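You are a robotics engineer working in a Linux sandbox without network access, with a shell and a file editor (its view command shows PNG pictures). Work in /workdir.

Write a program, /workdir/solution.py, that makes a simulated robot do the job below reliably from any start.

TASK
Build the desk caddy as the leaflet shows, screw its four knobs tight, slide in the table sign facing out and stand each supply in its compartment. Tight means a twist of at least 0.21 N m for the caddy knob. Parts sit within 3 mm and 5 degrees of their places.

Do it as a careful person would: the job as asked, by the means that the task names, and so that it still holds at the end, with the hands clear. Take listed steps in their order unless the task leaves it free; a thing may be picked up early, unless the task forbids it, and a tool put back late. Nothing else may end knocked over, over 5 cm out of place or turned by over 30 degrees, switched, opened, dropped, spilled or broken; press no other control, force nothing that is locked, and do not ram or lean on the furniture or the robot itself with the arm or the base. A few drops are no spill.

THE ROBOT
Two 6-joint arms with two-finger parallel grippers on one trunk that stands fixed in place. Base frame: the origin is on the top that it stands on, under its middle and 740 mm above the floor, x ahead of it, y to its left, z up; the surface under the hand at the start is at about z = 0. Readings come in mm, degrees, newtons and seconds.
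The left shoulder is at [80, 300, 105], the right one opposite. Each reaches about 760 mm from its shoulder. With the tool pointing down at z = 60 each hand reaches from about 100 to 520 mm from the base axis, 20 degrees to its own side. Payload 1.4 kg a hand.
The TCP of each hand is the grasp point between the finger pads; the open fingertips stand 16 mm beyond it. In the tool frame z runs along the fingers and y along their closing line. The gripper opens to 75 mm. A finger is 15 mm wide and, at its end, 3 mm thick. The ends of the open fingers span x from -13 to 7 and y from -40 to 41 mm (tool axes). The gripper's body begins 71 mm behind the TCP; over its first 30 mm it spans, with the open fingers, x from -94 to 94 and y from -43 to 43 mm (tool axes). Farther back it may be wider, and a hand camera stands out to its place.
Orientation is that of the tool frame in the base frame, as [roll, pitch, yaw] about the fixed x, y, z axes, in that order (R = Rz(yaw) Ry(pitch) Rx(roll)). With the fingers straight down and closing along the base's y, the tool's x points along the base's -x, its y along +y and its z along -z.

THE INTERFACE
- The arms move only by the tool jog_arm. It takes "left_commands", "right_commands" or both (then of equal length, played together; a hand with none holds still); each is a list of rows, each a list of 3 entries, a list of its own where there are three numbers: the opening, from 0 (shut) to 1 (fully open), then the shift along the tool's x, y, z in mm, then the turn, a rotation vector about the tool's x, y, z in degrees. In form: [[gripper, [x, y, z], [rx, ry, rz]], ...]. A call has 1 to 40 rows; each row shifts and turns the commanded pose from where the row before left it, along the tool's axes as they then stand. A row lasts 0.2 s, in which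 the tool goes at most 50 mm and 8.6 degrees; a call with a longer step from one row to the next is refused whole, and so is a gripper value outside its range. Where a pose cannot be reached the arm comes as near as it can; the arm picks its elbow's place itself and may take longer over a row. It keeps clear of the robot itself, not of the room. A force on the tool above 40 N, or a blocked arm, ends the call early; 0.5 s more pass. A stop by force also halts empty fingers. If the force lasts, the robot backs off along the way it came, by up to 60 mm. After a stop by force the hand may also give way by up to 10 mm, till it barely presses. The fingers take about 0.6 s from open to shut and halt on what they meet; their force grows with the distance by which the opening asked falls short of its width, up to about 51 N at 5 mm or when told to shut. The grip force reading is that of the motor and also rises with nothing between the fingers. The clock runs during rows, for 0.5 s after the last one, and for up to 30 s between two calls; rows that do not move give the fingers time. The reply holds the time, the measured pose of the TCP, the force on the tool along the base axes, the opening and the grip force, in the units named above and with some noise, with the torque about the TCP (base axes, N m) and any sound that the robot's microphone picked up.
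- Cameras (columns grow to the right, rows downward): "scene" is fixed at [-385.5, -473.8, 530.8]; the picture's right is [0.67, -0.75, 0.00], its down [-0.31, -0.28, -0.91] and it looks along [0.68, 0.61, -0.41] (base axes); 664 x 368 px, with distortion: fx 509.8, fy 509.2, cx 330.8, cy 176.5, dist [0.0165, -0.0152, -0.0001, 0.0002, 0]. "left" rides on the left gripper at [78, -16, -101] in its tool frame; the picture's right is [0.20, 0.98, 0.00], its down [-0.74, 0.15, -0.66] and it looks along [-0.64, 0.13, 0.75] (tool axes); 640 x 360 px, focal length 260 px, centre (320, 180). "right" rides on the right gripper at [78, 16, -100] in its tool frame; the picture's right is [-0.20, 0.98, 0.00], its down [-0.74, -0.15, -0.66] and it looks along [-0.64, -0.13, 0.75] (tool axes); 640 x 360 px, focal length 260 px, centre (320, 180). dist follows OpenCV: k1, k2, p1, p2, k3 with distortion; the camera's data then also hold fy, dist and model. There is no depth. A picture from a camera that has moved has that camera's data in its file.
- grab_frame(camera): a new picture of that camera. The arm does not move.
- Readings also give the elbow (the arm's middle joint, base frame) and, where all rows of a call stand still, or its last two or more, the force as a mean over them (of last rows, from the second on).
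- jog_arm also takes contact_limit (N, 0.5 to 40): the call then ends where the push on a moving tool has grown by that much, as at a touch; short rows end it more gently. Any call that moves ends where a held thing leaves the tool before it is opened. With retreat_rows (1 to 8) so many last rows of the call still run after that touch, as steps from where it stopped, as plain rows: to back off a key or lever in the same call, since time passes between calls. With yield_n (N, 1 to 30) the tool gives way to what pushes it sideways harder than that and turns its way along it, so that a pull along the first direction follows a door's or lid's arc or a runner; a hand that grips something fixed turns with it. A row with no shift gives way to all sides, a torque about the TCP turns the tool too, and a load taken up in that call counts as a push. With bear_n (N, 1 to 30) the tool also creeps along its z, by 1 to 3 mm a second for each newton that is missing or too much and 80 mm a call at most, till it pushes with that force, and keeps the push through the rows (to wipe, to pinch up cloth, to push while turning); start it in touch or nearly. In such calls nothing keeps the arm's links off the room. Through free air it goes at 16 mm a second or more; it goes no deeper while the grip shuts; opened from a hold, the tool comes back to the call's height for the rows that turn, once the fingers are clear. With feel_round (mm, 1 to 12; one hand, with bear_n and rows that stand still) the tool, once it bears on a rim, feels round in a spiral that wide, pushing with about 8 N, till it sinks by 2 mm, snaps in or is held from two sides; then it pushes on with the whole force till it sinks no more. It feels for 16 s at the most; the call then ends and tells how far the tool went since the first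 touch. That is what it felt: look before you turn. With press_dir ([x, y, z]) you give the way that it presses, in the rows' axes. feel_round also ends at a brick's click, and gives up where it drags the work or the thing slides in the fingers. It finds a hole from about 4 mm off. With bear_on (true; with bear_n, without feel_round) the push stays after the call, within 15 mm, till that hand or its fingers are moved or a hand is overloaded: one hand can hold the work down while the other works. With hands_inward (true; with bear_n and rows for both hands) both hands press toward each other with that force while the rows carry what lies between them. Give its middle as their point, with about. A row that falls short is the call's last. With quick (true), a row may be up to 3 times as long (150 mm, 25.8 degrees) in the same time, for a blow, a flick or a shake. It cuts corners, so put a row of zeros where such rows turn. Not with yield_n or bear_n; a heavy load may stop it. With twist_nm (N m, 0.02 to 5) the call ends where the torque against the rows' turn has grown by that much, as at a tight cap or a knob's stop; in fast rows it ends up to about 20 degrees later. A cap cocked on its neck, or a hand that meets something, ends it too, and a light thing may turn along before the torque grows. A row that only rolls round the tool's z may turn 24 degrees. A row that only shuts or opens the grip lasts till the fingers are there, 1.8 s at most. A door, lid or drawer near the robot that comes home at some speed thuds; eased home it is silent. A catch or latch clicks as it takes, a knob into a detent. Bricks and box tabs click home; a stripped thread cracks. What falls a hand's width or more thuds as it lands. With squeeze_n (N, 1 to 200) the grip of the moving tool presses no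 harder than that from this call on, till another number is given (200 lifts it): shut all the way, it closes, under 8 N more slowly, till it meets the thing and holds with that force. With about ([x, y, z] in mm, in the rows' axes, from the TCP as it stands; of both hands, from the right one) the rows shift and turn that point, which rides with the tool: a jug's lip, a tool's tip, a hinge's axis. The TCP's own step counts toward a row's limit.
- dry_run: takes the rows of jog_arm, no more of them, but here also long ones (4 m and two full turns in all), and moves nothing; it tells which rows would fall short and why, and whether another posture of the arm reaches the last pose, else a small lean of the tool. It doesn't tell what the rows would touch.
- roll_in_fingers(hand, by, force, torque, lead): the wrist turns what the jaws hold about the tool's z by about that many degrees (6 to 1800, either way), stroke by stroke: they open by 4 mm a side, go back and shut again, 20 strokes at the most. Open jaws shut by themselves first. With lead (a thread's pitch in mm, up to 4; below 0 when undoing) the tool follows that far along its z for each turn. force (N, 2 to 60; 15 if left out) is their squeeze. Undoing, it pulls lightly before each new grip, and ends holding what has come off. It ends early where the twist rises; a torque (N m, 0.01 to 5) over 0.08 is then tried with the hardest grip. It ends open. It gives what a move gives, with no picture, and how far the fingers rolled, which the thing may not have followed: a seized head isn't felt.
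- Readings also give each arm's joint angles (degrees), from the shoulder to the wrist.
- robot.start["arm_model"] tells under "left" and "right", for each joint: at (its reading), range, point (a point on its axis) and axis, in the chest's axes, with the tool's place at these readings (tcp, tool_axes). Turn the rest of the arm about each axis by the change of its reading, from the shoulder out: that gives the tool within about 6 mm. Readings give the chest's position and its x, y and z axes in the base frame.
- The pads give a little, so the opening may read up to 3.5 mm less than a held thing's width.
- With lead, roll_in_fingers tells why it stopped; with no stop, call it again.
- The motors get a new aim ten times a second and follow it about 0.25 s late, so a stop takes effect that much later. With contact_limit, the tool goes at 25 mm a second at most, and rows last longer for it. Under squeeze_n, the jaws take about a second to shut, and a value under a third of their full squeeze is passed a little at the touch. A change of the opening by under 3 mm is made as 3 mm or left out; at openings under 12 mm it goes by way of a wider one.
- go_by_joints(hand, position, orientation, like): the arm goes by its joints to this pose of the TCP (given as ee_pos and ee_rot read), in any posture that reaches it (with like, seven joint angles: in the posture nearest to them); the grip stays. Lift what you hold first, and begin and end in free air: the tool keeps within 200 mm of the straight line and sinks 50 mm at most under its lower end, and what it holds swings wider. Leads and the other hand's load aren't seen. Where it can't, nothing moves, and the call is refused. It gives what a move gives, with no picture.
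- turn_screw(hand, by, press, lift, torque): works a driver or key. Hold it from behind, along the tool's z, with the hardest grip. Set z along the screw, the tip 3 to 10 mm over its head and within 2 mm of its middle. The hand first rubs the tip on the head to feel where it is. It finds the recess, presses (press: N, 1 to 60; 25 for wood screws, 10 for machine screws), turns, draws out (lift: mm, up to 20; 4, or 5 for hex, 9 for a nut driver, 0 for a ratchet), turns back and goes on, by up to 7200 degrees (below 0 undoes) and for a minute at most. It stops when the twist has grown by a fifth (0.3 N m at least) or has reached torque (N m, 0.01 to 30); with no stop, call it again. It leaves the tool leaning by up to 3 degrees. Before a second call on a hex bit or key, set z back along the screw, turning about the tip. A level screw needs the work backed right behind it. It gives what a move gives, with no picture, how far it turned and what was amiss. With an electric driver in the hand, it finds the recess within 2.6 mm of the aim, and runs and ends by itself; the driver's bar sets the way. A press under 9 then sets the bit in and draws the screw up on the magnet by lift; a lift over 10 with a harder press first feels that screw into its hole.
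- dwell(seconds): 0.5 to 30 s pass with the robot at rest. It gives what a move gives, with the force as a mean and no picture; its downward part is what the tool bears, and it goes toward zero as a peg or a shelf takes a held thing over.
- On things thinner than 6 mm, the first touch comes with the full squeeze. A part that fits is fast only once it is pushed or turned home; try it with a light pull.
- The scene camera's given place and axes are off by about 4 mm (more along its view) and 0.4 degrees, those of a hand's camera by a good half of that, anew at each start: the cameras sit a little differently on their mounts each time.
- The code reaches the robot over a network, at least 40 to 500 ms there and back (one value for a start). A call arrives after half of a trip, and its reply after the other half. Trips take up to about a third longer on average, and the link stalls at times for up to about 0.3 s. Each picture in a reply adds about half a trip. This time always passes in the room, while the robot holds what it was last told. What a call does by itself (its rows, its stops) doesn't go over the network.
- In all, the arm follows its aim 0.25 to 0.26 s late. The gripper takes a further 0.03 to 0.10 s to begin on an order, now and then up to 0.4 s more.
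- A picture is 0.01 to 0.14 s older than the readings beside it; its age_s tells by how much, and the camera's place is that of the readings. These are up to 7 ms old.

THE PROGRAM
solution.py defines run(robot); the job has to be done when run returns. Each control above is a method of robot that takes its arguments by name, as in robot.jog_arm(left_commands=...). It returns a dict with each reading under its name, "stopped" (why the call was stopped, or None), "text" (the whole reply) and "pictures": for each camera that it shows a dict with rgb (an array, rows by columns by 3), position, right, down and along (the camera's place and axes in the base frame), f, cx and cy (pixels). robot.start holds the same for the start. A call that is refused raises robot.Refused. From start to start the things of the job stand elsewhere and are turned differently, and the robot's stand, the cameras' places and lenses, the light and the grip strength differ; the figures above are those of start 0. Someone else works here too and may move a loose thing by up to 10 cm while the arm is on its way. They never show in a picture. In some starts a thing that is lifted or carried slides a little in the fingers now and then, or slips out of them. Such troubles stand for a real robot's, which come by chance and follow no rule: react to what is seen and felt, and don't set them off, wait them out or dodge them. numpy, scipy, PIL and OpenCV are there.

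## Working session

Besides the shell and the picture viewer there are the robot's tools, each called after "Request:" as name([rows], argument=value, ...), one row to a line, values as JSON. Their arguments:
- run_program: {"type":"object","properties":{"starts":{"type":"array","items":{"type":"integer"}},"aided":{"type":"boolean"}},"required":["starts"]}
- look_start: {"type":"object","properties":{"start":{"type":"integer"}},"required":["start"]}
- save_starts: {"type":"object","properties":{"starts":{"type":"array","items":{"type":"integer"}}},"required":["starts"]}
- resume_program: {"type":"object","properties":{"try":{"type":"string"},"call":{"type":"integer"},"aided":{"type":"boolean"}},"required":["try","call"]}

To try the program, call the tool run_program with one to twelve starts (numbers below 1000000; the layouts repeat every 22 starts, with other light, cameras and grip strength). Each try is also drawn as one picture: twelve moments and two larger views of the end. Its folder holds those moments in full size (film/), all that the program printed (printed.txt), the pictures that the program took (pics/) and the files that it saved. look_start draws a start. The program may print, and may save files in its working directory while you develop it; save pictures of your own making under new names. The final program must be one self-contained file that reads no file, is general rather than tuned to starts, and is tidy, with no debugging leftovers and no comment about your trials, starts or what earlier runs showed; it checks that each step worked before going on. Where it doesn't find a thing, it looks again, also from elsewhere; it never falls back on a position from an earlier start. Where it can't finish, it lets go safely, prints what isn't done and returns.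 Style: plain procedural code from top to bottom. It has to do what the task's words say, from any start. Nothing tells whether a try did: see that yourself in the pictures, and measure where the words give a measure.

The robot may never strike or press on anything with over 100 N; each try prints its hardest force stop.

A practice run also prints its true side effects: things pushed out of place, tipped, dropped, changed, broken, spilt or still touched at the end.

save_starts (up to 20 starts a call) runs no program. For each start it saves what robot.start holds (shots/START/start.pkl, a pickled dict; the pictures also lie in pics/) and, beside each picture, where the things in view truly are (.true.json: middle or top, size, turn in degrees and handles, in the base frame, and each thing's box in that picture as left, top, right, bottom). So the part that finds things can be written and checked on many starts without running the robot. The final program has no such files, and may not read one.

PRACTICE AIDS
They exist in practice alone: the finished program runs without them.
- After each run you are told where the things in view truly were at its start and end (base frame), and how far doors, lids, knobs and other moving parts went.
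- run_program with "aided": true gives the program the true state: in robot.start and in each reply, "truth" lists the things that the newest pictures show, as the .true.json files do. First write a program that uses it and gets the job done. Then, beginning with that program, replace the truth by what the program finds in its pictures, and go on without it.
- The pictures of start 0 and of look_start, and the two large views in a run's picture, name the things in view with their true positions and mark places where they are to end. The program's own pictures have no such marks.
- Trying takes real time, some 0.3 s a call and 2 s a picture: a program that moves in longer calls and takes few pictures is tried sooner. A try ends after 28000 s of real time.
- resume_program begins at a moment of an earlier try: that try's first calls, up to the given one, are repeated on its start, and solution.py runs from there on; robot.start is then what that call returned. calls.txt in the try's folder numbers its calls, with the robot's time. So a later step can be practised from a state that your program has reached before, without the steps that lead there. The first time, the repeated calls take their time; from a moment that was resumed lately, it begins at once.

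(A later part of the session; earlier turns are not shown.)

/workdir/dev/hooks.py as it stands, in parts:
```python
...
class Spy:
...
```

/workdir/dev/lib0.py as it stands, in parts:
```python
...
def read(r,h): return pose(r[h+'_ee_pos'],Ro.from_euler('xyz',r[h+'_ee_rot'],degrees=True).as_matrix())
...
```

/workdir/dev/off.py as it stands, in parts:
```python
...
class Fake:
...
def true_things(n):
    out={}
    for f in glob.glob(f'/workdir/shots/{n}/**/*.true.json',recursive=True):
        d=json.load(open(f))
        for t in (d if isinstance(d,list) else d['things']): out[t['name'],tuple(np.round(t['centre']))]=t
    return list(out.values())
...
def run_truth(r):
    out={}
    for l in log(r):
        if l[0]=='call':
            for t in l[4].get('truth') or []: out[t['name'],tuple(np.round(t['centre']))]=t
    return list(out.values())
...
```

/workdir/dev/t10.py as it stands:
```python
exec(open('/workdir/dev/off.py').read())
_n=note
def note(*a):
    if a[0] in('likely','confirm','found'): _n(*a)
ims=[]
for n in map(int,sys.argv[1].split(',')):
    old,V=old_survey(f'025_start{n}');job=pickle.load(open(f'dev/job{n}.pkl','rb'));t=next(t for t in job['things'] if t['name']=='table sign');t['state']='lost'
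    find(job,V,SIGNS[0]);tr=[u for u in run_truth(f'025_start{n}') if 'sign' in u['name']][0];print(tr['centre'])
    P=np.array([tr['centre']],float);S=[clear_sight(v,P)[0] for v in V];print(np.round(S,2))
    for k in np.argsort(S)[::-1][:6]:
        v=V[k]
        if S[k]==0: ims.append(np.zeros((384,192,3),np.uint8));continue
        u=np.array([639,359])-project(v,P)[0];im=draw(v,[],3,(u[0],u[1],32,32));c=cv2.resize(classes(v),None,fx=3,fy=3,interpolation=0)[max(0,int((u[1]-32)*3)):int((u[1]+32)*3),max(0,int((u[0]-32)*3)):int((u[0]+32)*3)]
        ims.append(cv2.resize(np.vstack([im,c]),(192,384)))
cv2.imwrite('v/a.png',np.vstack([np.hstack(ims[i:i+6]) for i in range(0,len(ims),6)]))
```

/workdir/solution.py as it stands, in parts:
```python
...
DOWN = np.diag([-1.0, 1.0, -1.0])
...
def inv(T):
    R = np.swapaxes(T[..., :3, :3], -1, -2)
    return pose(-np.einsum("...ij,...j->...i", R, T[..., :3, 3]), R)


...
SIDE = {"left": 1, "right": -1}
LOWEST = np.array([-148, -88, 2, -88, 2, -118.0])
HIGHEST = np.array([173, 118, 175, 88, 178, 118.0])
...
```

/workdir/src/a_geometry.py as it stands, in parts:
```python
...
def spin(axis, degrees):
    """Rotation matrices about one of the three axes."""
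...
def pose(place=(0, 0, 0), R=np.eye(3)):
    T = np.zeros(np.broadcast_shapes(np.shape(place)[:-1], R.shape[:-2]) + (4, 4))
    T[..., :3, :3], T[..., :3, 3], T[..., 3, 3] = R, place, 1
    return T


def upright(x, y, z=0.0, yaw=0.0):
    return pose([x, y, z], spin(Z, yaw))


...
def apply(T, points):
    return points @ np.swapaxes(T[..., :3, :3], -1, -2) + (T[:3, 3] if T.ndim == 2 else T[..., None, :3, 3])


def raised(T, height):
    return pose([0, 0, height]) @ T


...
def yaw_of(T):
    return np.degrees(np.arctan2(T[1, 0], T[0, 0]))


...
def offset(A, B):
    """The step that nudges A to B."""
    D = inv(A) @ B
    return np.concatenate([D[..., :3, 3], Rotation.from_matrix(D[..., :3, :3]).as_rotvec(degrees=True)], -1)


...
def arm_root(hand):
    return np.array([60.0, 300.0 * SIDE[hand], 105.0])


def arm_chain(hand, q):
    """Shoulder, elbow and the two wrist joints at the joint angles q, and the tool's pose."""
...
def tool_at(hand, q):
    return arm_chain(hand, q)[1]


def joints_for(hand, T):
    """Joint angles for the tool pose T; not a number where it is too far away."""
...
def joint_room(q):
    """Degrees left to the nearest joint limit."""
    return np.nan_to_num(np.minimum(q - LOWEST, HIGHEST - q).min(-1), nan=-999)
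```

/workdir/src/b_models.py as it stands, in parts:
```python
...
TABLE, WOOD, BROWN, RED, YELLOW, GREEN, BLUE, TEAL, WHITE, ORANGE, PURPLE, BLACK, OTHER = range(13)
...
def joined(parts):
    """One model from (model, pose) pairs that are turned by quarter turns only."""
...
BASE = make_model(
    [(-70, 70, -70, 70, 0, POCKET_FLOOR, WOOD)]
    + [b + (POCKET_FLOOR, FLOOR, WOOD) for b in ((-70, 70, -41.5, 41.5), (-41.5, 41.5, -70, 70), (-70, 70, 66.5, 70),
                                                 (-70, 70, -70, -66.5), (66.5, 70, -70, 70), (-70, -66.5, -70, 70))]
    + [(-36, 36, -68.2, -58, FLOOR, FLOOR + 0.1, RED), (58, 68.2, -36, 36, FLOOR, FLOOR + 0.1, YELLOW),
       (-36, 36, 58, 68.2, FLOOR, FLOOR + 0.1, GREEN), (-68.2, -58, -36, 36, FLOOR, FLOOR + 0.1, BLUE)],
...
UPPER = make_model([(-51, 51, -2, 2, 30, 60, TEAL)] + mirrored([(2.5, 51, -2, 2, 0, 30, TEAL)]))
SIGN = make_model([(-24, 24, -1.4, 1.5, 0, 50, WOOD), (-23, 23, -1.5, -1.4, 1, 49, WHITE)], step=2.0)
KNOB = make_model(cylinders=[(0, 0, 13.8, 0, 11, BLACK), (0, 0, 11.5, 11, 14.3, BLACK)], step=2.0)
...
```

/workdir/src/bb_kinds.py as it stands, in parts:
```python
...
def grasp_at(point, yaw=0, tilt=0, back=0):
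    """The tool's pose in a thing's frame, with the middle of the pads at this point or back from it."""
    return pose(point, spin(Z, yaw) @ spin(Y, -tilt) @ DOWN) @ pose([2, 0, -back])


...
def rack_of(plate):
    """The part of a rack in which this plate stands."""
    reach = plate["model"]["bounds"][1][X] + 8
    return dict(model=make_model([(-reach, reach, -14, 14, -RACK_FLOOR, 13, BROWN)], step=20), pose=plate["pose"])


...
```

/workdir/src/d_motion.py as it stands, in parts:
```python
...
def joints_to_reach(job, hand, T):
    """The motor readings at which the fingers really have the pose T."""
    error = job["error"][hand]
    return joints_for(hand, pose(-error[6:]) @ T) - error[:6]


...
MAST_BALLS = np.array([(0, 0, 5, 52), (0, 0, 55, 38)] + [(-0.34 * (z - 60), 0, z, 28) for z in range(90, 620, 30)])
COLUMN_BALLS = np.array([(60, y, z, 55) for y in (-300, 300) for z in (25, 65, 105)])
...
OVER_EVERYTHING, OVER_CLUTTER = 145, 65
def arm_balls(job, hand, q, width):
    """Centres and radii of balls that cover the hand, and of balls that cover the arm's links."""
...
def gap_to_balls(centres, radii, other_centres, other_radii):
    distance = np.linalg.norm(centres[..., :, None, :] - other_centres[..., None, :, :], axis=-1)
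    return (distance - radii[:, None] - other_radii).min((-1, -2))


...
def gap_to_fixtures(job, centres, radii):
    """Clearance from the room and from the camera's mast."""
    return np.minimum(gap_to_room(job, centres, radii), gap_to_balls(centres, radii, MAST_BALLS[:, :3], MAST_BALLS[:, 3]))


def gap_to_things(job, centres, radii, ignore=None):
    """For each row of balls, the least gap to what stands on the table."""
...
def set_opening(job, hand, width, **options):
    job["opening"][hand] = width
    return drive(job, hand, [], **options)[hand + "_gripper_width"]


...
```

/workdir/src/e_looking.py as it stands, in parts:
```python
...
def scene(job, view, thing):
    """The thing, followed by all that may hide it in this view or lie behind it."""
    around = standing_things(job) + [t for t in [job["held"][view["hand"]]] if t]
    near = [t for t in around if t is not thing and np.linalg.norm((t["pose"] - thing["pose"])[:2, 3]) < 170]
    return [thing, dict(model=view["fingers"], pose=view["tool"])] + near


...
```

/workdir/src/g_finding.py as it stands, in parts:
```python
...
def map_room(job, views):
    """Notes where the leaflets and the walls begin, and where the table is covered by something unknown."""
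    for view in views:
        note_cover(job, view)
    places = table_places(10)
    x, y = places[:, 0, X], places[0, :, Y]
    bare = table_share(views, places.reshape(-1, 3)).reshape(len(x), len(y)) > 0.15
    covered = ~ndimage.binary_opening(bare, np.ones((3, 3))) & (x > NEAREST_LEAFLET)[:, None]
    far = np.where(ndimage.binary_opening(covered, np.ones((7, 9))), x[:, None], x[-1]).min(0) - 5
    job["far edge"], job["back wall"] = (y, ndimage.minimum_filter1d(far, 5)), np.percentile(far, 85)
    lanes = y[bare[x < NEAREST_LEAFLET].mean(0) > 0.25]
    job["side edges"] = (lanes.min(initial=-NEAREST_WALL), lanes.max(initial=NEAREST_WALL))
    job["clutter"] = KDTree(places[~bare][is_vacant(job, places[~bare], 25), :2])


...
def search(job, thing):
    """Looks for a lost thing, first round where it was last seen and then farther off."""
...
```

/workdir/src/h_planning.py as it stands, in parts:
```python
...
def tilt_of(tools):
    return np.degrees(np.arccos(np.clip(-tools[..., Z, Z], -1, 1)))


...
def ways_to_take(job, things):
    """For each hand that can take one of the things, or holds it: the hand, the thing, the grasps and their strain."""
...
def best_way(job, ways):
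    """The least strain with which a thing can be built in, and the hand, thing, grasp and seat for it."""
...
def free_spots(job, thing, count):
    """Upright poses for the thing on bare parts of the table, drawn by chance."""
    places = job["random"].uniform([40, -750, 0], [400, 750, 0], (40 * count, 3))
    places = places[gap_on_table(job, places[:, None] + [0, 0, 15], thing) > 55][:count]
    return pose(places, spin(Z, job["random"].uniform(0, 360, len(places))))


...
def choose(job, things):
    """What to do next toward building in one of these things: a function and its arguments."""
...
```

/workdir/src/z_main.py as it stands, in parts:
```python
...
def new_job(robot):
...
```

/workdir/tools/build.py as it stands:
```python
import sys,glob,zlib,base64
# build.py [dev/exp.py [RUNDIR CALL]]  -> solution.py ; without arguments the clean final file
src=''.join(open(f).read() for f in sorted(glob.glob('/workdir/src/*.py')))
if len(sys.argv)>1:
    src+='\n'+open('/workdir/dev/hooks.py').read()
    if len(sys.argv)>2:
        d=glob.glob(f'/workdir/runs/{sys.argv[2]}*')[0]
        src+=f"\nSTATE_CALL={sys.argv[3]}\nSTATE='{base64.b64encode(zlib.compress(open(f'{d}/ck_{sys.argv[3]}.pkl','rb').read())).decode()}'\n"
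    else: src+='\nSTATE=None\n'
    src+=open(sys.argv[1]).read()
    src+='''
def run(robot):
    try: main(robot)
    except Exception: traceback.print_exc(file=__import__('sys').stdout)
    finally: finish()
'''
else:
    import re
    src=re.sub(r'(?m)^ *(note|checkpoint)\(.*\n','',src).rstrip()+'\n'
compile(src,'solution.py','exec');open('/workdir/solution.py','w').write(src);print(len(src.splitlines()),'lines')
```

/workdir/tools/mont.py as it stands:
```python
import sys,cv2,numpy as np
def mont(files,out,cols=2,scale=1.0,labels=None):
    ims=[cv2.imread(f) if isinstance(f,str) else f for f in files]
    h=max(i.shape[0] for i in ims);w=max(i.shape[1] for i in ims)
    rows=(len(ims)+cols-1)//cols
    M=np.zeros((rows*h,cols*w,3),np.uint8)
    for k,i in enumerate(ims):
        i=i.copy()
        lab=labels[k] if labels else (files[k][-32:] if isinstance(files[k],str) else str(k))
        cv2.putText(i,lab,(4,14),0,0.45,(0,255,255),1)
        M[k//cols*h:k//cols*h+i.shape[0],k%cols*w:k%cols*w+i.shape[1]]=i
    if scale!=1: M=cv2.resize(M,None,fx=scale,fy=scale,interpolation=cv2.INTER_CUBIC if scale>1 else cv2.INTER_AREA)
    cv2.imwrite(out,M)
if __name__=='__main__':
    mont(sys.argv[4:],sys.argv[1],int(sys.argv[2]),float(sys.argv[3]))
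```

View /workdir/v/a.png

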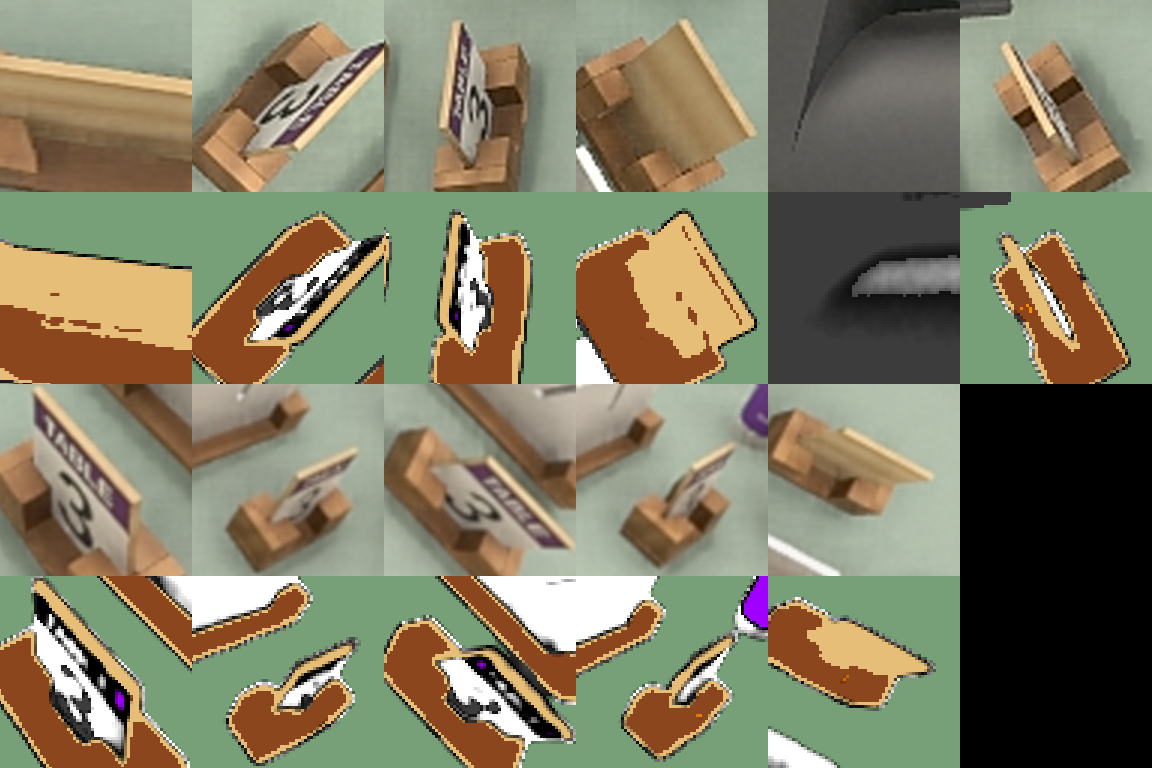

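```bash
cd /workdir && python3 - <<'EOF'
def sub(f,a,b,n=1):
    s=open(f).read(); assert s.count(a)>=1,(f,a); open(f,'w').write(s.replace(a,b,n))
sub('src/b_models.py','(-23, 23, -1.5, -1.4, 1, 49, WHITE)], step=2.0)','(-23, 23, -1.5, -1.4, 1, 37, WHITE), (-23, 23, -1.5, -1.4, 37, 49, BLACK)], step=2.0)')
EOF
python3 dev/t10.py 1,17,3,8 | grep -v "^likely" | awk '/found/ || /confirm/' | sort -k1,1 -s | awk '{print}' | grep -E "found|0\.[5-9]" | cut -c1-120
cat > dev/t11.py <<'EOF'
exec(open('/workdir/dev/off.py').read())
import time
def note(*a): pass
Y0={1:5,2:5,7:55,14:55,20:55,8:105,10:105,12:105,16:155,4:205,5:205,13:205,15:205,17:205,6:305,21:305,0:405,3:405,11:405,19:405,18:655,9:705}
def layout(n):
    job=new_job(Fake(n));tr=[]
    for m in (n,n+22,n+44):
        if glob.glob(f'/workdir/shots/{m}'): tr+=true_things(m)
    for r in glob.glob(f'/workdir/runs/025_start{n}'): tr+=run_truth(f'025_start{n}')
    u=[]
    for t in tr:
        if not any(t['name']==s['name'] and np.linalg.norm(np.subtract(t['centre'],s['centre']))<10 for s in u): u.append(t)
    dx=-50*(n in(18,20));y0=Y0[n];R={'red':(206,y0),'blue':(248,y0),'yellow':(292,y0),'green':(336,y0),'lower':(255,y0-360),'upper':(295,y0-360),'table':(190,y0-360)}
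    for t in job['things']:
        key=t['name'].split()[0].replace('caddy','base');t['rest']=t.get('rests',[np.eye(4)])[0]
        if key in R: t.update(pose=upright(R[key][0]+dx,R[key][1],5,-90),state='loose');job['racks'].append(rack_of(t));continue
        c=[s for s in u if key in s['name'] and (key!='glue' or t['name'] in s['name'])]
        if c: u.remove(c[0]);t.update(pose=upright(*c[0]['centre'][:2],0,c[0]['yaw']),state='loose')
    y=np.arange(-1000,1061,10);job['far edge']=(y,np.where((y>y0-350)&(y<y0+70)|(y<y0-700),430+dx/2,630));job['back wall']=630;job['side edges']=(-900,y0+590)
    job['clutter']=KDTree([(x,y+s) for x in range(25,100,10) for y in range(-100,101,10) for s in(-300,300)]);job['floor']=OVER_CLUTTER
    for t in job['things']:
        if t['state']=='lost':
            S=free_spots(job,t,50);S=S[np.argmin(np.abs(np.linalg.norm((S-job['caddy']['pose'])[:,:2,3],axis=1)-230))];t.update(pose=S,state='loose',made=1)
    if n in(9,18): job['hands']=['left']
    return job
for n in map(int,sys.argv[1].split(',')):
    job=layout(n);t0=time.time();out=[];c=job['caddy']
    for kinds in STEPS:
        names=[k['name'] for k in kinds]
        for it in range(14):
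            left=[t for t in job['things'] if t['name'] in names and t['state']!='built']
            if not left: break
            try: action,(hand,thing,grasp,T)=choose(job,left)
            except RuntimeError as e: out.append(f'FAIL({e} {left[0]["pose"][:2,3]})');break
            if action is build:
                s=best_way(job,ways_to_take(job,[thing]))[0];out.append(f'{hand[0].upper()}{thing["name"].split()[0][:3]}{tilt_of(grasp):.0f}:{s:.1f}');thing.update(state='built',seat=T);c['model']=joined([(BASE,np.eye(4))]+[(t['model'],t['seat']) for t in job['things'] if t['state']=='built'])
            elif action is relay: out.append(f'RELAY({hand[0]} {thing["name"]} {thing["pose"][:2,3].round()} t{tilt_of(grasp):.0f} to {T[:2,3].round()})');thing['pose']=T
            else: out.append(f'SLIDE({hand[0]} {offset(c["pose"],T)[[0,1,5]].round()})');c['pose']=T
    print(n,f'{time.time()-t0:.0f}s',' '.join(out),flush=True)
EOF
(python3 dev/t11.py 0,1,2,3,4,5,6,7,8,9,10 > /tmp/p1.txt 2>&1 &  python3 dev/t11.py 11,12,13,14,15,16,17,18,19,20,21 > /tmp/p2.txt 2>&1; wait); cat /tmp/p1.txt /tmp/p2.txt
```

```text
confirm table sign [ 195.71 -353.51] [0.28 0.85 0.62 0.   0.59 0.64]
confirm table sign [ 195.68 -353.31] [0.54 0.85 0.62 0.   0.59 0.64]
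confirm table sign [ 181.33 -159.25] [0.   0.26 0.5  0.31 0.38]
confirm table sign [ 181.76 -160.25] [0.   0.56 0.51 0.29 0.44]
confirm table sign [193.13  49.36] [0.81 0.5  0.5  0.83 0.4  0.46]
confirm table sign [193.46  49.4 ] [0.81 0.46 0.5  0.3  0.37 0.  ]
confirm table sign [270.79 464.03] [0.   0.   0.28 0.   0.   0.  ]
confirm table sign [ 190.61 -255.79] [0.   0.37 0.   0.19 0.42 0.52]
confirm table sign [ 189.2  -255.29] [0.37 0.39 0.47 0.82 0.52 0.41]
found table sign 0.7 [ 195.71 -353.51    5.  ] -88.82 [-0.67 -1.31]
found table sign 0.5 [ 181.76 -160.25    5.  ] -92.21 [-0.11 -0.8 ]
found table sign 0.71 [193.13  49.36   5.  ] -88.43 [-1.24 -2.28]
found table sign 0.61 [ 189.2  -255.29    5.  ] -89.95 [-0.4  -1.55]
0 49s Lpos15:0.9 Lpos15:1.2 Lpos0:1.4 SLIDE(l [ 0.  0. 75.]) Lpos15:0.8 Lred10:1.0 Lgre0:1.0 Lblu0:1.1 Lyel0:1.4 Llow10:0.5 Lupp10:1.4 Lkno0:0.5 Lkno0:0.8 Lkno0:1.5 RELAY(r knob [373. -66.] t0 to [107.  18.]) Lkno0:0.6 SLIDE(l [  0.   0. -60.]) Ltab0:1.8 Lglu15:1.7 Lcra15:1.1 Lglu30:2.6 Lpen15:1.7
1 39s Rpos15:1.1 Rpos15:1.3 Rpos30:1.8 Rpos15:2.1 Rblu10:0.7 Rred20:0.9 SLIDE(r [-34.  -9. -60.]) Ryel10:1.1 SLIDE(r [  9.  34. -75.]) Lgre30:1.5 Rlow0:1.1 Rupp10:0.8 Rkno0:0.5 Rkno0:0.6 Rkno0:0.7 RELAY(l knob [320. 104.] t0 to [133. -95.]) Rkno0:0.6 Rtab0:2.2 Rglu15:2.5 Rcra15:1.3 Rglu15:1.9 Rpen30:2.0
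2 43s Rpos15:1.0 Rpos15:1.3 Rpos15:1.6 SLIDE(r [  0.   0. -15.]) Rpos30:1.7 Ryel10:0.6 Rgre20:1.0 Rred0:2.1 SLIDE(r [  0.   0. -90.]) Rblu10:0.8 Rlow10:0.8 Rupp10:1.0 Rkno0:0.5 Rkno0:0.5 Rkno0:0.9 RELAY(l knob [262. 123.] t0 to [148. -83.]) Rkno0:0.7 Rtab0:2.2 Rglu15:1.3 Rcra15:1.0 Rglu15:1.4 Rpen15:1.6
3 47s Lpos15:1.1 Lpos15:1.1 Lpos15:1.2 SLIDE(l [-0.  0. 15.]) Lpos15:2.0 Lgre0:1.1 Lblu0:1.1 Lred10:1.1 SLIDE(l [  0.   0. -30.]) Lyel10:1.3 Llow10:0.6 Lupp10:1.2 Lkno0:0.5 Lkno0:0.6 Lkno0:0.7 Lkno0:1.3 SLIDE(l [ -0.   0. -30.]) Ltab0:1.9 Lglu15:2.3 Lcra15:1.3 RELAY(l glue stick [576. -25.] t45 to [385.  55.]) Lglu15:2.1 Rpen30:3.0
4 42s Lpos15:0.6 Lpos15:0.9 SLIDE(l [ -0.   0. -75.]) Lpos30:2.0 SLIDE(r [  0.   0. 120.]) Lpos0:2.0 Lgre10:0.6 Lyel0:1.0 SLIDE(l [  0.   0. -30.]) Lblu20:1.2 SLIDE(l [  0.   0. -90.]) Lred20:1.5 Llow20:0.9 Lupp20:0.8 Lkno0:0.4 Rkno0:0.5 Rkno0:0.7 Lkno0:0.9 Ltab15:2.4 Lglu30:1.9 Rcra15:1.2 Rglu15:2.0 Rpen15:1.7
5 23s Lpos15:1.5 Lpos0:1.8 FAIL(no hand can take the post [448. 265.]) Lblu0:1.1 Lred10:1.1 Lyel15:1.4 Lgre10:1.6 Rlow10:0.9 Rupp10:0.9 Rkno0:0.4 Lkno0:0.4 Lkno0:0.9 RELAY(l knob [368. 352.] t0 to [143. -48.]) Rkno0:1.0 Rtab15:1.1 Rglu15:1.9 Rcra30:1.4 Rglu15:1.2 Lpen30:2.4
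6 54s Lpos15:0.6 Lpos15:1.1 Lpos15:1.2 Lpos15:1.6 Lyel10:0.9 Lgre0:1.0 Lblu10:1.2 Lred0:2.1 Llow10:0.8 Lupp20:0.8 Lkno0:0.5 Lkno0:0.5 SLIDE(l [ -0.   0. -45.]) Rkno0:1.4 RELAY(r knob [382. -60.] t0 to [142.  51.]) Lkno0:0.8 Ltab15:1.7 Rglu30:2.6 Rcra30:1.3 Lglu15:1.8 Lpen30:1.7
7 44s Rpos15:0.9 Rpos30:1.4 Lpos30:1.5 Rpos30:2.2 Rblu10:0.8 Rred10:0.9 SLIDE(r [  0.   0. -30.]) Lyel30:1.5 SLIDE(r [-0.  0. 90.]) Rgre20:1.3 Rlow0:1.1 Rupp10:1.1 Rkno0:0.5 Rkno0:0.5 Rkno0:0.7 RELAY(l knob [ 126. -249.] t40 to [  83. -137.]) Rkno0:0.7 FAIL(no hand can take the table sign [ 190. -305.]) Rglu15:2.1 Rcra30:1.3 Rglu15:1.6 Rpen15:1.6
8 45s Lpos15:0.6 Lpos15:0.6 Rpos15:1.2 Rpos15:1.3 Rblu20:1.0 SLIDE(r [-0.  0. 60.]) Rgre20:1.2 SLIDE(l [-34. -36. -45.]) Rred20:1.5 SLIDE(r [ 24.  26. 105.]) Ryel20:1.9 Rlow0:1.7 Rupp0:1.6 Rkno0:0.5 Lkno0:0.7 Rkno0:1.0 SLIDE(l [-19.  30. -15.]) Lkno0:1.8 SLIDE(r [ 26. -24.  75.]) Rtab0:2.2 Rglu15:2.7 Rcra15:1.3 Rglu15:2.2 Rpen30:1.7
9 24s Lpos15:1.0 Lpos15:1.0 Lpos15:1.2 FAIL(no hand can take the post [461. 867.]) Lyel20:1.1 Lred20:1.6 SLIDE(l [  0.   0. -45.]) Lgre20:1.1 SLIDE(l [ 32. -14. -75.]) Lblu20:1.3 Llow10:0.8 Lupp20:1.1 Lkno0:0.4 Lkno0:0.5 Lkno0:0.6 Lkno0:1.1 SLIDE(l [ -0.   0. -60.]) Ltab0:2.4 Lglu15:1.4 Lcra15:0.8 Lglu15:1.7 Lpen15:1.9
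10 42s Lpos15:0.6 Lpos15:1.4 Lpos30:1.5 Lpos30:2.5 Lyel10:0.9 Lgre20:1.1 Rred10:2.0 SLIDE(r [  0.   0. -75.]) Lblu30:1.5 Rlow10:0.8 Rupp0:1.4 Rkno0:0.5 Rkno0:0.5 Lkno0:0.6 Lkno0:1.4 SLIDE(r [-0.  0. 60.]) Rtab0:2.2 Rglu30:1.8 Rcra15:1.2 Rglu15:1.8 Rpen15:1.4
11 23s Lpos15:1.1 Lpos15:1.3 Lpos15:1.5 SLIDE(l [ -0.   0. -60.]) Lpos15:1.4 Lblu10:0.7 Lgre0:1.1 Lyel0:1.3 SLIDE(l [-24.  26. -30.]) Lred20:1.2 Llow10:0.6 Lupp10:0.9 Lkno0:0.5 Lkno0:0.5 Lkno0:0.6 Lkno0:1.3 SLIDE(l [  0.   0. 105.]) Ltab15:1.3 Lglu15:1.4 Lcra30:1.6 Lglu30:2.1 Lpen15:1.7
12 52s Lpos15:0.6 Lpos15:1.1 Lpos15:1.7 Lpos30:2.2 Lred10:0.9 Lyel20:1.4 Rblu20:1.6 SLIDE(r [33. 11. 90.]) Rgre20:1.4 Rlow0:1.0 Rupp10:0.9 Rkno0:0.5 Lkno0:0.6 Rkno0:1.3 SLIDE(r [ 0.  0. 60.]) Lkno0:0.8 SLIDE(r [ 0.  0. 75.]) Rtab0:2.2 Lglu30:1.7 Rcra15:1.2 Rglu15:1.7 Rpen15:1.4
13 24s Lpos15:0.6 Lpos15:0.7 Lpos15:1.4 Lpos15:1.4 Lgre10:0.7 Lblu10:0.9 Lyel0:1.2 Lred0:2.0 Rlow10:0.5 Lupp20:0.8 Lkno0:0.4 Rkno0:0.5 Lkno0:0.5 Rkno0:1.1 SLIDE(l [  0.   0. -60.]) Rtab0:1.8 Rglu30:2.4 Rcra15:0.8 Rglu15:1.6 Lpen30:1.7
14 30s Lpos15:0.8 Rpos30:1.4 Rpos30:1.7 Lpos30:2.8 Rblu10:0.8 Lred20:0.9 SLIDE(r [  0.   0. -30.]) Lyel30:1.6 SLIDE(r [  0.   0. 105.]) Rgre20:1.0 Rlow0:1.1 Rupp10:1.1 Rkno0:0.5 Rkno0:0.5 Rkno0:0.5 Rkno0:0.8 FAIL(no hand can take the table sign [ 190. -305.]) Rglu15:1.4 Rcra30:1.3 Rglu15:2.0 Rpen15:2.0
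15 5s Lpos15:0.6 Rpos15:0.6 Lpos15:0.9 Lpos0:1.3 Lblu10:0.7 Lgre0:1.0 Lyel10:1.7 Lred20:1.7 Rlow0:0.9 Rupp10:0.6 Rkno0:0.5 Lkno0:0.5 Lkno0:1.0 Rkno0:1.0 Rtab0:1.8 Rglu15:1.6 Rcra15:0.9 Rglu15:1.8 Rpen30:2.2
16 12s Lpos15:0.6 Lpos15:1.0 Lpos15:1.3 Lpos0:1.5 Lyel10:0.6 Lgre10:1.3 Lred0:1.5 SLIDE(l [-35.  -1. -45.]) Lblu0:1.3 Rlow10:0.9 Rupp10:0.8 Lkno0:0.5 Rkno0:0.5 Lkno0:0.7 Rkno0:0.8 SLIDE(r [-2. 49. 15.]) Rtab0:2.1 Rglu15:1.3 Rcra15:1.3 Rglu15:1.9 Rpen15:1.4
17 43s Lpos15:0.6 Rpos30:1.2 RELAY(r post [143. 250.] t60 to [169.  25.]) Lpos15:1.7 FAIL(no hand can take the post [ 83. 419.]) Lyel20:1.0 Lred20:1.2 Lgre15:2.9 SLIDE(l [ 0.  0. 15.]) Rblu30:1.5 Llow20:1.0 Lupp20:0.8 Lkno0:0.6 Rkno0:1.0 Lkno0:2.2 SLIDE(l [ -4. -35. -60.]) Rkno0:0.6 Rtab30:1.9 Rglu30:1.6 Lcra30:2.5 Rglu30:2.6 Rpen30:3.1
18 22s Lpos15:1.3 Lpos15:1.5 SLIDE(l [  0.   0. -30.]) Lpos30:1.4 FAIL(no hand can bring the post to its seat [225. 902.]) Lgre10:1.0 Lyel10:1.4 Lblu10:1.5 FAIL(no hand can bring the red wall to its seat [156. 655.]) Llow10:1.4 Lupp0:1.5 Lkno0:0.5 Lkno0:0.6 Lkno0:0.6 RELAY(l knob [354. 739.] t20 to [335. 503.]) Lkno0:0.6 FAIL(no hand can take the table sign [140. 295.]) Lglu15:1.6 Lcra15:2.1 FAIL(no hand can take the glue stick [-47. 228.]) Lpen15:1.9
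19 34s Lpos15:1.2 Lpos15:1.2 Lpos15:1.5 FAIL(no hand can take the post [133. 357.]) Lblu10:0.6 Lgre10:1.0 Lyel0:1.1 SLIDE(l [  0.   0. -45.]) Lred10:1.7 Llow10:0.9 Lupp10:0.8 Lkno0:0.6 Lkno0:0.7 Lkno0:0.9 Lkno0:1.8 SLIDE(l [ 0. -0. 75.]) Ltab15:1.2 Lglu30:2.4 Lcra15:2.0 Lglu15:1.3 RELAY(r pencil tube [ 479. -106.] t30 to [376. 132.]) Lpen15:1.6
20 32s Lpos15:0.8 Rpos30:1.4 Rpos15:1.5 SLIDE(r [ 5. 35. 60.]) Lpos15:1.1 Rgre10:1.0 Ryel10:1.1 Lblu30:1.5 SLIDE(r [-33. -13.  90.]) Rred10:1.2 Rlow0:1.5 Rupp10:1.3 Rkno0:0.5 Rkno0:0.5 Rkno0:0.5 RELAY(l knob [363. 125.] t0 to [86. 97.]) Rkno0:0.8 FAIL(no hand can take the table sign [ 140. -305.]) Rglu15:1.5 Rcra15:1.2 Lglu30:1.5 FAIL(no hand can take the pencil tube [ 137. -394.])
21 56s Lpos15:0.8 Lpos15:0.8 Lpos15:1.0 Lpos15:1.4 Lyel10:1.0 Lgre0:1.1 Lblu10:1.1 Lred0:2.1 Llow10:0.7 Lupp20:0.8 Lkno0:0.5 Lkno0:1.0 SLIDE(l [  0.   0. -60.]) Rkno0:1.3 RELAY(r knob [ 256. -192.] t0 to [132.  61.]) Lkno0:0.7 SLIDE(l [ 0. -0. 75.]) Ltab15:1.1 Lglu15:1.3 Rcra30:2.3 Rglu30:1.5 Lpen15:2.3
```

```bash
cd /workdir && sed -n '/^for n in map/q;p' dev/t11.py > dev/lay.py && cat > dev/t12.py <<'EOF'
exec(open('/workdir/dev/lay.py').read())
def terms(job,hand,q,width):
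    (c,r),(l,lr)=arm_balls(job,hand,q,width);C,R=np.concatenate([c,l],-2),np.r_[r,lr]
    return np.array([gap_to_balls(c,r,COLUMN_BALLS[:,:3],COLUMN_BALLS[:,3]),gap_to_balls(c,r,l[...,:4,:],lr[:4]),((l[...,-1,:]-arm_root(hand))*spin(Z,-SIDE[hand]*q[...,0])[...,X]).sum(-1)-65,gap_to_fixtures(job,C,R),gap_to_things(job,C,R)]).T
for n,name,xy in ((7,'table sign',(190,-305)),(20,'table sign',(140,-305)),(18,'table sign',(140,295)),(17,'post',(83,419)),(19,'post',(133,357)),(20,'pencil tube',(137,-394)),(18,'glue stick',(-47,228)),(5,'post',(448,265)),(5,'post',(145,286)),(9,'post',(461,867))):
    job=layout(n);t=min([t for t in job['things'] if t['name']==name],key=lambda t:np.linalg.norm(t['pose'][:2,3]-xy));print(n,name,t['pose'][:2,3],yaw_of(t['pose']))
    if 'sign' in name: G=[((y,a),grasp_at([0,0,41],y,a,17)@pose([-4,0,0])) for y in (0,180) for a in range(-60,61,15)]
    else: G=[((y,a),grasp_at([0,0,56 if name=='post' else 95],y,a,7*(abs(a)>40))) for y in range(0,360,90 if name=='post' else 15) for a in range(-75,76,15)]
    out=[]
    for hand in SIDE:
        for k,g in G:
            at=t['pose']@g;q=joints_to_reach(job,hand,np.array([at,at@pose([0,0,-30]),raised(at,22)]));r=joint_room(q)
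            if r[0]>-8:
                T=terms(job,hand,q[:1],t['thickness']+20)[0];out.append((min(r.min(),T.min()+3),hand,k,r,np.minimum(q[0]-LOWEST,HIGHEST-q[0]).argmin(),T))
    for o in sorted(out,key=lambda o:-o[0])[:4]: print('   ',o[1],o[2],o[3].round(),o[4],o[5].round())
EOF
python3 dev/t12.py
```

```text
7 table sign [ 190. -305.] -90.0
    right (0, 0) [19. 12. 14.] 3 [ 38.  48.  75. 192.   8.]
    left (0, 45) [42. 48. 37.] 2 [ 47. 277. 459. 121.   8.]
    right (0, -15) [19. 11. 13.] 3 [ 40.  47.  97. 205.   8.]
    right (180, 0) [18. 11. 13.] 3 [ 38.  49.  71. 232.   8.]
20 table sign [ 140. -305.] -90.0
    left (0, 60) [74. 78. 71.] 2 [  5. 292. 411.  99.   4.]
    left (0, 45) [47. 53. 43.] 2 [ -1. 280. 449. 100.   8.]
    right (180, -30) [12.  6.  6.] 3 [ -4.   3.  85. 167.   2.]
    right (0, -15) [12.  6.  7.] 3 [ -6.   8.  61. 162.  -5.]
18 table sign [140. 295.] -90.0
    left (180, -30) [12.  6.  6.] 3 [ -4.   8.  85. 223.   8.]
    left (0, -15) [12.  6.  7.] 3 [ -6.   8.  61. 181.   5.]
    left (180, 15) [ 6. -1.  1.] 3 [ -6.  12.  15. 201.   8.]
    right (180, 45) [52. 57. 48.] 2 [  2. 282. 439. 102.  -7.]
17 post [ 83. 419.] 155.0
    left (180, -15) [18. 11. 13.] 3 [ 16.  35.  64. 168.   7.]
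    left (0, -15) [19. 12. 13.] 3 [ 24.  40.  98. 223.   7.]
    left (180, -30) [18. 10. 12.] 3 [ 14.  29.  83. 223.   7.]
    left (0, 0) [20. 13. 15.] 3 [ 18.  41.  73. 174.   7.]
19 post [133. 357.] 116.00000000000001
    left (0, -30) [14.  7.  8.] 3 [  3.  19. 101. 244.   7.]
    left (0, -45) [11.  4.  5.] 3 [ 10.  21. 129. 265.   8.]
    left (0, -60) [8. 1. 2.] 3 [ 10.  19. 146. 271.   8.]
    right (0, 60) [33. 43. 29.] 2 [ -2. 299. 491. 108.   8.]
20 pencil tube [ 137. -394.] 116.00000000000001
    right (165, 15) [18. 11. 14.] 3 [ 22.  20.  54. 120.   8.]
    right (165, 30) [20. 11. 16.] 3 [  7.  24.  18. 120.   7.]
    right (150, 15) [16.  9. 12.] 3 [ 25.  36.  55. 124.   8.]
    right (240, 15) [16.  9. 11.] 3 [ 23.  20.  55. 123.   8.]
18 glue stick [-47. 228.] -86.0
    right (210, 75) [56. 53. 58.] 3 [ 40. 267. 334.  20.   8.]
    right (225, 75) [40. 37. 40.] 4 [ 23. 268. 360.  51.   8.]
    right (195, 60) [70. 65. 73.] 2 [ 45. 277. 346.   8.   8.]
    right (210, 60) [63. 61. 63.] 4 [ 38. 276. 357.  31.   8.]
5 post [448. 265.] -175.0
    left (180, 45) [46. 45. 49.] 2 [187. 192. 234.  -4.  -3.]
    left (180, 60) [30. 27. 33.] 2 [187. 194. 198.  -6.  -4.]
    left (180, 30) [60. 54. 55.] 3 [199. 187. 279.  -8.   7.]
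    left (270, -60) [16.  7. 12.] 3 [280. 186. 332. -21.   8.]
5 post [145. 286.] 81.0
    right (0, 75) [49. 47. 54.] 3 [  3. 277. 371.  72.   8.]
    right (0, 60) [78. 74. 76.] 2 [  0. 289. 398.  90.   8.]
    left (180, -45) [11.  5.  5.] 3 [ -2.  -4. 110. 123.   8.]
    right (0, 45) [54. 60. 51.] 2 [ -5. 285. 434.  97.   8.]
9 post [461. 867.] -51.0
    left (90, 60) [26. 40. 20.] 2 [485. 310. 506.  51.   7.]
    left (90, 75) [53. 64. 51.] 2 [484. 310. 480.  93.   6.]
```

```bash
cd /workdir && python3 -c "
import cv2,numpy as np,glob
ims=[cv2.imread(glob.glob(f'shots/{n}/**/*scene.png',recursive=True)[0]) for n in (18,20,19,5)]
cv2.imwrite('v/a.png',np.vstack([np.hstack(ims[:2]),np.hstack(ims[2:])]))"
```

```text
(no output)
```

View /workdir/v/a.png

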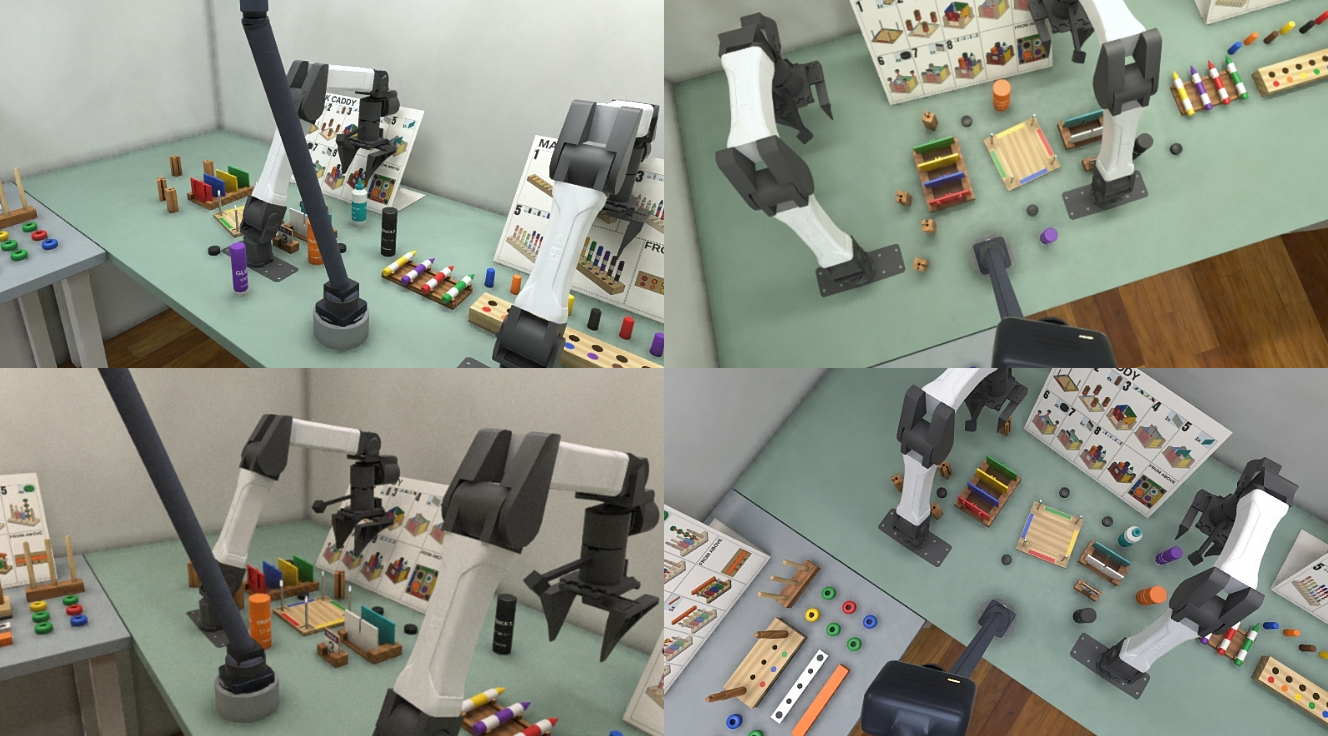

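```bash
cd /workdir && cat > dev/x9.py <<'EOF'
def main(robot):
    job=new_job(Spy(robot));hand='left';rng=np.random.default_rng(0);out=[]
    N=40000;r=rng.uniform(60,135,N);a=rng.uniform(-110,110,N);P=np.c_[60+r*np.cos(np.radians(a)),300+r*np.sin(np.radians(a)),rng.uniform(20,120,N)]
    T=pose(P,spin(Z,rng.uniform(0,360,N))@spin(Y,rng.uniform(-45,45,N))@DOWN);q=joints_for(hand,T);q=q[joint_room(q)>1]
    (c,r),(l,lr)=arm_balls(job,hand,q,35);g=np.minimum(gap_to_balls(c,r,COLUMN_BALLS[:,:3],COLUMN_BALLS[:,3]),gap_to_balls(c,r,l[...,:4,:],lr[:4]))
    off=((l[...,-1,:]-arm_root(hand))*spin(Z,-SIDE[hand]*q[...,0])[...,X]).sum(-1)
    q=q[(g>-30)&(g<15)&(off>40)&(gap_to_balls(np.concatenate([c,l],-2),np.r_[r,lr],MAST_BALLS[:,:3],MAST_BALLS[:,3])>30)][:500]
    set_opening(job,hand,35,rest=3)
    for n,goal in enumerate(q):
        T=tool_at(hand,goal);o=(T[:3,3]-arm_root(hand))*[1,1,0];out_q=joints_for(hand,pose(o/np.linalg.norm(o)*90)@T)
        if not joint_room(out_q)>0: continue
        path=tool_at(hand,np.vstack([np.linspace(job['aim'][hand],out_q,12),np.linspace(out_q,goal,10)[1:]]))
        rows=[[35/75,s[:3].tolist(),s[3:].tolist()] for s in map(offset,path[:-1],path[1:])]
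        try: r=job['robot'].dry_run(left_commands=rows)
        except robot.Refused as e: print('refused',e);continue
        out.append((goal,out_q,r['text']))
    pickle.dump(out,open('dry.pkl','wb'));print(len(out))
    for t in list({o[2][:60]:o[2] for o in out}.values())[:4]: print(t[:400])
EOF
sed -i 's/^def run(robot):\n    try: main/XX/' tools/build.py; python3 tools/build.py dev/x9.py
```

```text
1919 lines
```

Request:
run_program(starts=[0], aided=true)

```text
start 0: the program ran to its end; ended at 75 s after 485 calls; force stops 0; side effects: none; picture: runs/026_start0/film.png
truly, at the start (base frame, mm): caddy base middle [263.0, 215.0, 40.0], turned 87.0 degrees; corner post middle [325.0, 504.0, 33.0], turned 103.0 degrees; yellow caddy wall middle [294.0, 405.0, 36.0], turned -90.0 degrees; green caddy wall middle [338.0, 405.0, 36.0], turned -90.0 degrees; blue caddy wall middle [250.0, 405.0, 36.0], turned -90.0 degrees; lower divider middle [255.0, 45.0, 35.0], turned -90.0 degrees; upper divider middle [295.0, 45.0, 35.0], turned -90.0 degrees; table sign middle [190.0, 45.0, 30.0], turned -90.0 degrees; crayon tube middle [364.0, 60.0, 51.0], turned 76.0 degrees; glue stick middle [125.0, -156.0, 55.0], turned -11.0 degrees; glue bottle middle [73.0, 125.0, 65.0], turned -99.0 degrees; pencil tube middle [219.0, -61.0, 56.0], turned 62.0 degrees; caddy knob middle [404.0, 351.0, 7.0], turned 82.0 degrees; caddy knob middle [400.0, 182.0, 7.0], turned 50.0 degrees; caddy knob middle [140.0, -47.0, 7.0], turned 47.0 degrees; caddy knob middle [373.0, -66.0, 7.0], turned 137.0 degrees
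truly, at the end (base frame, mm): caddy base middle [263.0, 215.0, 40.0], turned 87.0 degrees; corner post middle [325.0, 504.0, 33.0], turned 103.0 degrees; yellow caddy wall middle [294.0, 405.0, 36.0], turned -90.0 degrees; green caddy wall middle [338.0, 405.0, 36.0], turned -90.0 degrees; blue caddy wall middle [250.0, 405.0, 36.0], turned -90.0 degrees; lower divider middle [255.0, 45.0, 35.0], turned -90.0 degrees; upper divider middle [295.0, 45.0, 35.0], turned -90.0 degrees; table sign middle [190.0, 45.0, 30.0], turned -90.0 degrees; crayon tube middle [364.0, 60.0, 51.0], turned 76.0 degrees; glue stick middle [125.0, -156.0, 55.0], turned -11.0 degrees; glue bottle middle [73.0, 125.0, 65.0], turned -99.0 degrees; pencil tube middle [219.0, -61.0, 56.0], turned 62.0 degrees; caddy knob middle [404.0, 351.0, 7.0], turned 82.0 degrees; caddy knob middle [400.0, 182.0, 7.0], turned 50.0 degrees; caddy knob middle [140.0, -47.0, 7.0], turned 47.0 degrees; caddy knob middle [373.0, -66.0, 7.0], turned 137.0 degrees
484
left hand would fall short: row 16, 17, 18, 19, 20 (row 16: the arm would meet the robot's body; short by 6.0 mm and 0.0 degrees; no clear posture reaches the last pose from here; it does with the tool turned by [-7.0, 13.0, 0.0] degrees about the base axes)
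left hand would fall short: row 17, 18, 19, 20 (row 17: the arm would meet the robot's body; short by 4.0 mm and 0.0 degrees; no clear posture reaches the last pose from here)
every row is in reach
left hand would fall short: row 19, 20 (row 19: the arm would meet the robot's body; short by 7.0 mm and 0.0 degrees; no clear posture reaches the last pose from here)
[485 4s] real time 70.05
```

```bash
cd /workdir && cat > dev/t13.py <<'EOF'
exec(open('/workdir/dev/off.py').read())
import re
from scipy.optimize import minimize
D=pickle.load(open('runs/026_start0/dry.pkl','rb'));job=new_job(Fake(0));hand='left';Q=[];OK=[]
from collections import Counter
print(Counter(re.sub(r'.*\(row \d+: ([^;]*);.*',r'\1',d[2]) for d in D))
for goal,o,t in D:
    path=np.linspace(o,goal,10)[1:];m=re.search(r'\(row (\d+):',t)
    if not m: Q.append(goal);OK.append(1);continue
    k=int(m.group(1))-12
    if k<1: continue
    Q+= [path[k],path[k-1]];OK+=[0,1]
Q=np.array(Q);OK=np.array(OK,bool);print(len(Q),OK.sum())
(c,r),(l,lr)=arm_balls(job,hand,Q,35);J,T=arm_chain(hand,Q)
def gaps(p):
    col=np.array([(60,300,20),(60,300,55)],float);sh=J[0][:,None]
    return np.array([gap_to_balls(c,r,col,np.full(2,p[0])),gap_to_balls(c,r,sh,np.array([p[1]])),gap_to_balls(c,r,l[:,:4],np.full(4,p[2]))])
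G=gaps([0,0,0]).T
for i in range(3): print(i,'bad pct',np.percentile(G[~OK,i],[0,5,50,95,100]),'ok pct',np.percentile(G[OK,i],[0,5,50,95,100]))
best=[]
for p0 in range(20,70,3):
  for p1 in range(20,70,3):
    for p2 in range(20,60,3):
        free=(G-[p0,p1,p2]).min(1)>0;best.append((4*(free&~OK).sum()+(~free&OK).sum(),(free&~OK).sum(),(~free&OK).sum(),p0,p1,p2))
print(sorted(best)[:6])
col=np.array([(60,300,20),(60,300,55)],float)
dist=np.linalg.norm(c-J[0][:,None],axis=2)-r;w=dist.argmin(1)
for k in np.unique(w): print(k,apply(inv(T[0]),c[0,k]).round(),r[k],'bad',np.percentile(dist[(w==k)&~OK,k],[10,50,100]) if ((w==k)&~OK).any() else '','ok',np.percentile(dist[(w==k)&OK,k],[0,10,50]) if ((w==k)&OK).any() else '',(w==k).sum())
EOF
python3 dev/t13.py
```

```text
Counter({"the arm would meet the robot's body": 379, 'every row is in reach': 105})
797 451
0 bad pct [ 45.27  58.05  79.47 103.21 113.23] ok pct [ 47.35  65.46  87.35 112.47 129.52]
1 bad pct [ 26.22  35.11  46.24  81.12 104.41] ok pct [ 34.8   42.91  54.68  89.83 113.68]
2 bad pct [ 21.77  28.29  63.33  92.83 106.83] ok pct [ 28.07  34.32  65.39  98.45 114.07]
[(np.int64(488), np.int64(26), np.int64(384), 20, 68, 56), (np.int64(488), np.int64(26), np.int64(384), 23, 68, 56), (np.int64(488), np.int64(26), np.int64(384), 26, 68, 56), (np.int64(488), np.int64(26), np.int64(384), 29, 68, 56), (np.int64(488), np.int64(26), np.int64(384), 32, 68, 56), (np.int64(488), np.int64(26), np.int64(384), 35, 68, 56)]
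0 [ 3. 19. 13.] 3.0 bad [42.47 45.6  46.57] ok [50.99 53.6  67.23] 9
2 [ 4. 20.  2.] 4.0 bad [38.35 41.77 45.91] ok [45.81 47.07 51.82] 27
4 [  2.  20. -12.] 6.0 bad [38.72 41.73 79.05] ok [46.63 47.17 47.94] 15
6 [  0.  23. -28.] 9.0 bad [36.81 39.53 45.16] ok [45.16 46.37 49.96] 21
7 [-28.  21. -28.] 8.0 bad [41.39 42.8  44.02] ok [50.48 50.86 51.79] 7
8 [  0.  27. -47.] 13.0 bad [ 35.7   40.65 104.41] ok [42.62 44.23 50.12] 56
9 [-36.  24. -50.] 12.0 bad [44.31 50.73 59.39] ok [50.45 52.95 59.03] 10
10 [  2.  30. -60.] 14.0 bad [37.48 49.22 80.03] ok [40.98 45.83 52.17] 104
11 [  3. -19.  13.] 3.0 bad [44.66 44.66 44.66] ok [53.61 56.53 69.7 ] 6
13 [  4. -20.   2.] 4.0 bad [39.89 54.59 94.28] ok [46.74 49.29 68.62] 44
15 [  2. -21. -12.] 6.0 bad [40.25 49.93 61.98] ok [48.34 49.73 55.32] 7
17 [  0. -24. -28.] 9.0 bad [39.95 42.32 78.98] ok [45.49 46.91 48.96] 18
18 [-28. -22. -28.] 8.0 bad [45.42 45.94 47.02] ok [54.68 54.84 55.49] 5
19 [  0. -28. -47.] 13.0 bad [37.39 42.84 87.77] ok [44.06 46.86 51.69] 51
20 [-36. -24. -50.] 12.0 bad [40.96 44.49 56.98] ok [48.23 49.73 52.31] 19
21 [  2. -30. -60.] 14.0 bad [40.59 56.18 82.02] ok [46.   48.14 59.29] 59
22 [-70. -20. -90.] 24.0 bad [41.12 53.71 82.68] ok [47.95 48.66 59.3 ] 33
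23 [-70.  20. -90.] 24.0 bad [43.69 51.81 75.54] ok [47.63 52.01 60.28] 15
24 [-38. -20. -90.] 24.0 bad [40.21 48.68 61.89] ok [45.43 47.82 51.39] 24
25 [-38.  20. -90.] 24.0 bad [45.97 50.57 70.48] ok [54.41 54.97 59.56] 12
26 [ -4. -20. -90.] 24.0 bad [35.72 47.04 77.62] ok [41.94 44.3  51.81] 24
27 [ -4.  20. -90.] 24.0 bad [28.41 40.88 61.16] ok [35.19 37.35 47.34] 40
28 [ -44.   -0. -125.] 45.0 bad [41.64 62.66 86.79] ok [34.8  51.17 66.  ] 15
29 [  40.    0. -112.] 16.0 bad [37.1  62.1  65.82] ok [37.7  41.83 58.34] 6
30 [  78.  -15. -101.] 22.0 bad [38.11 50.16 98.01] ok [35.22 43.26 62.66] 170
```

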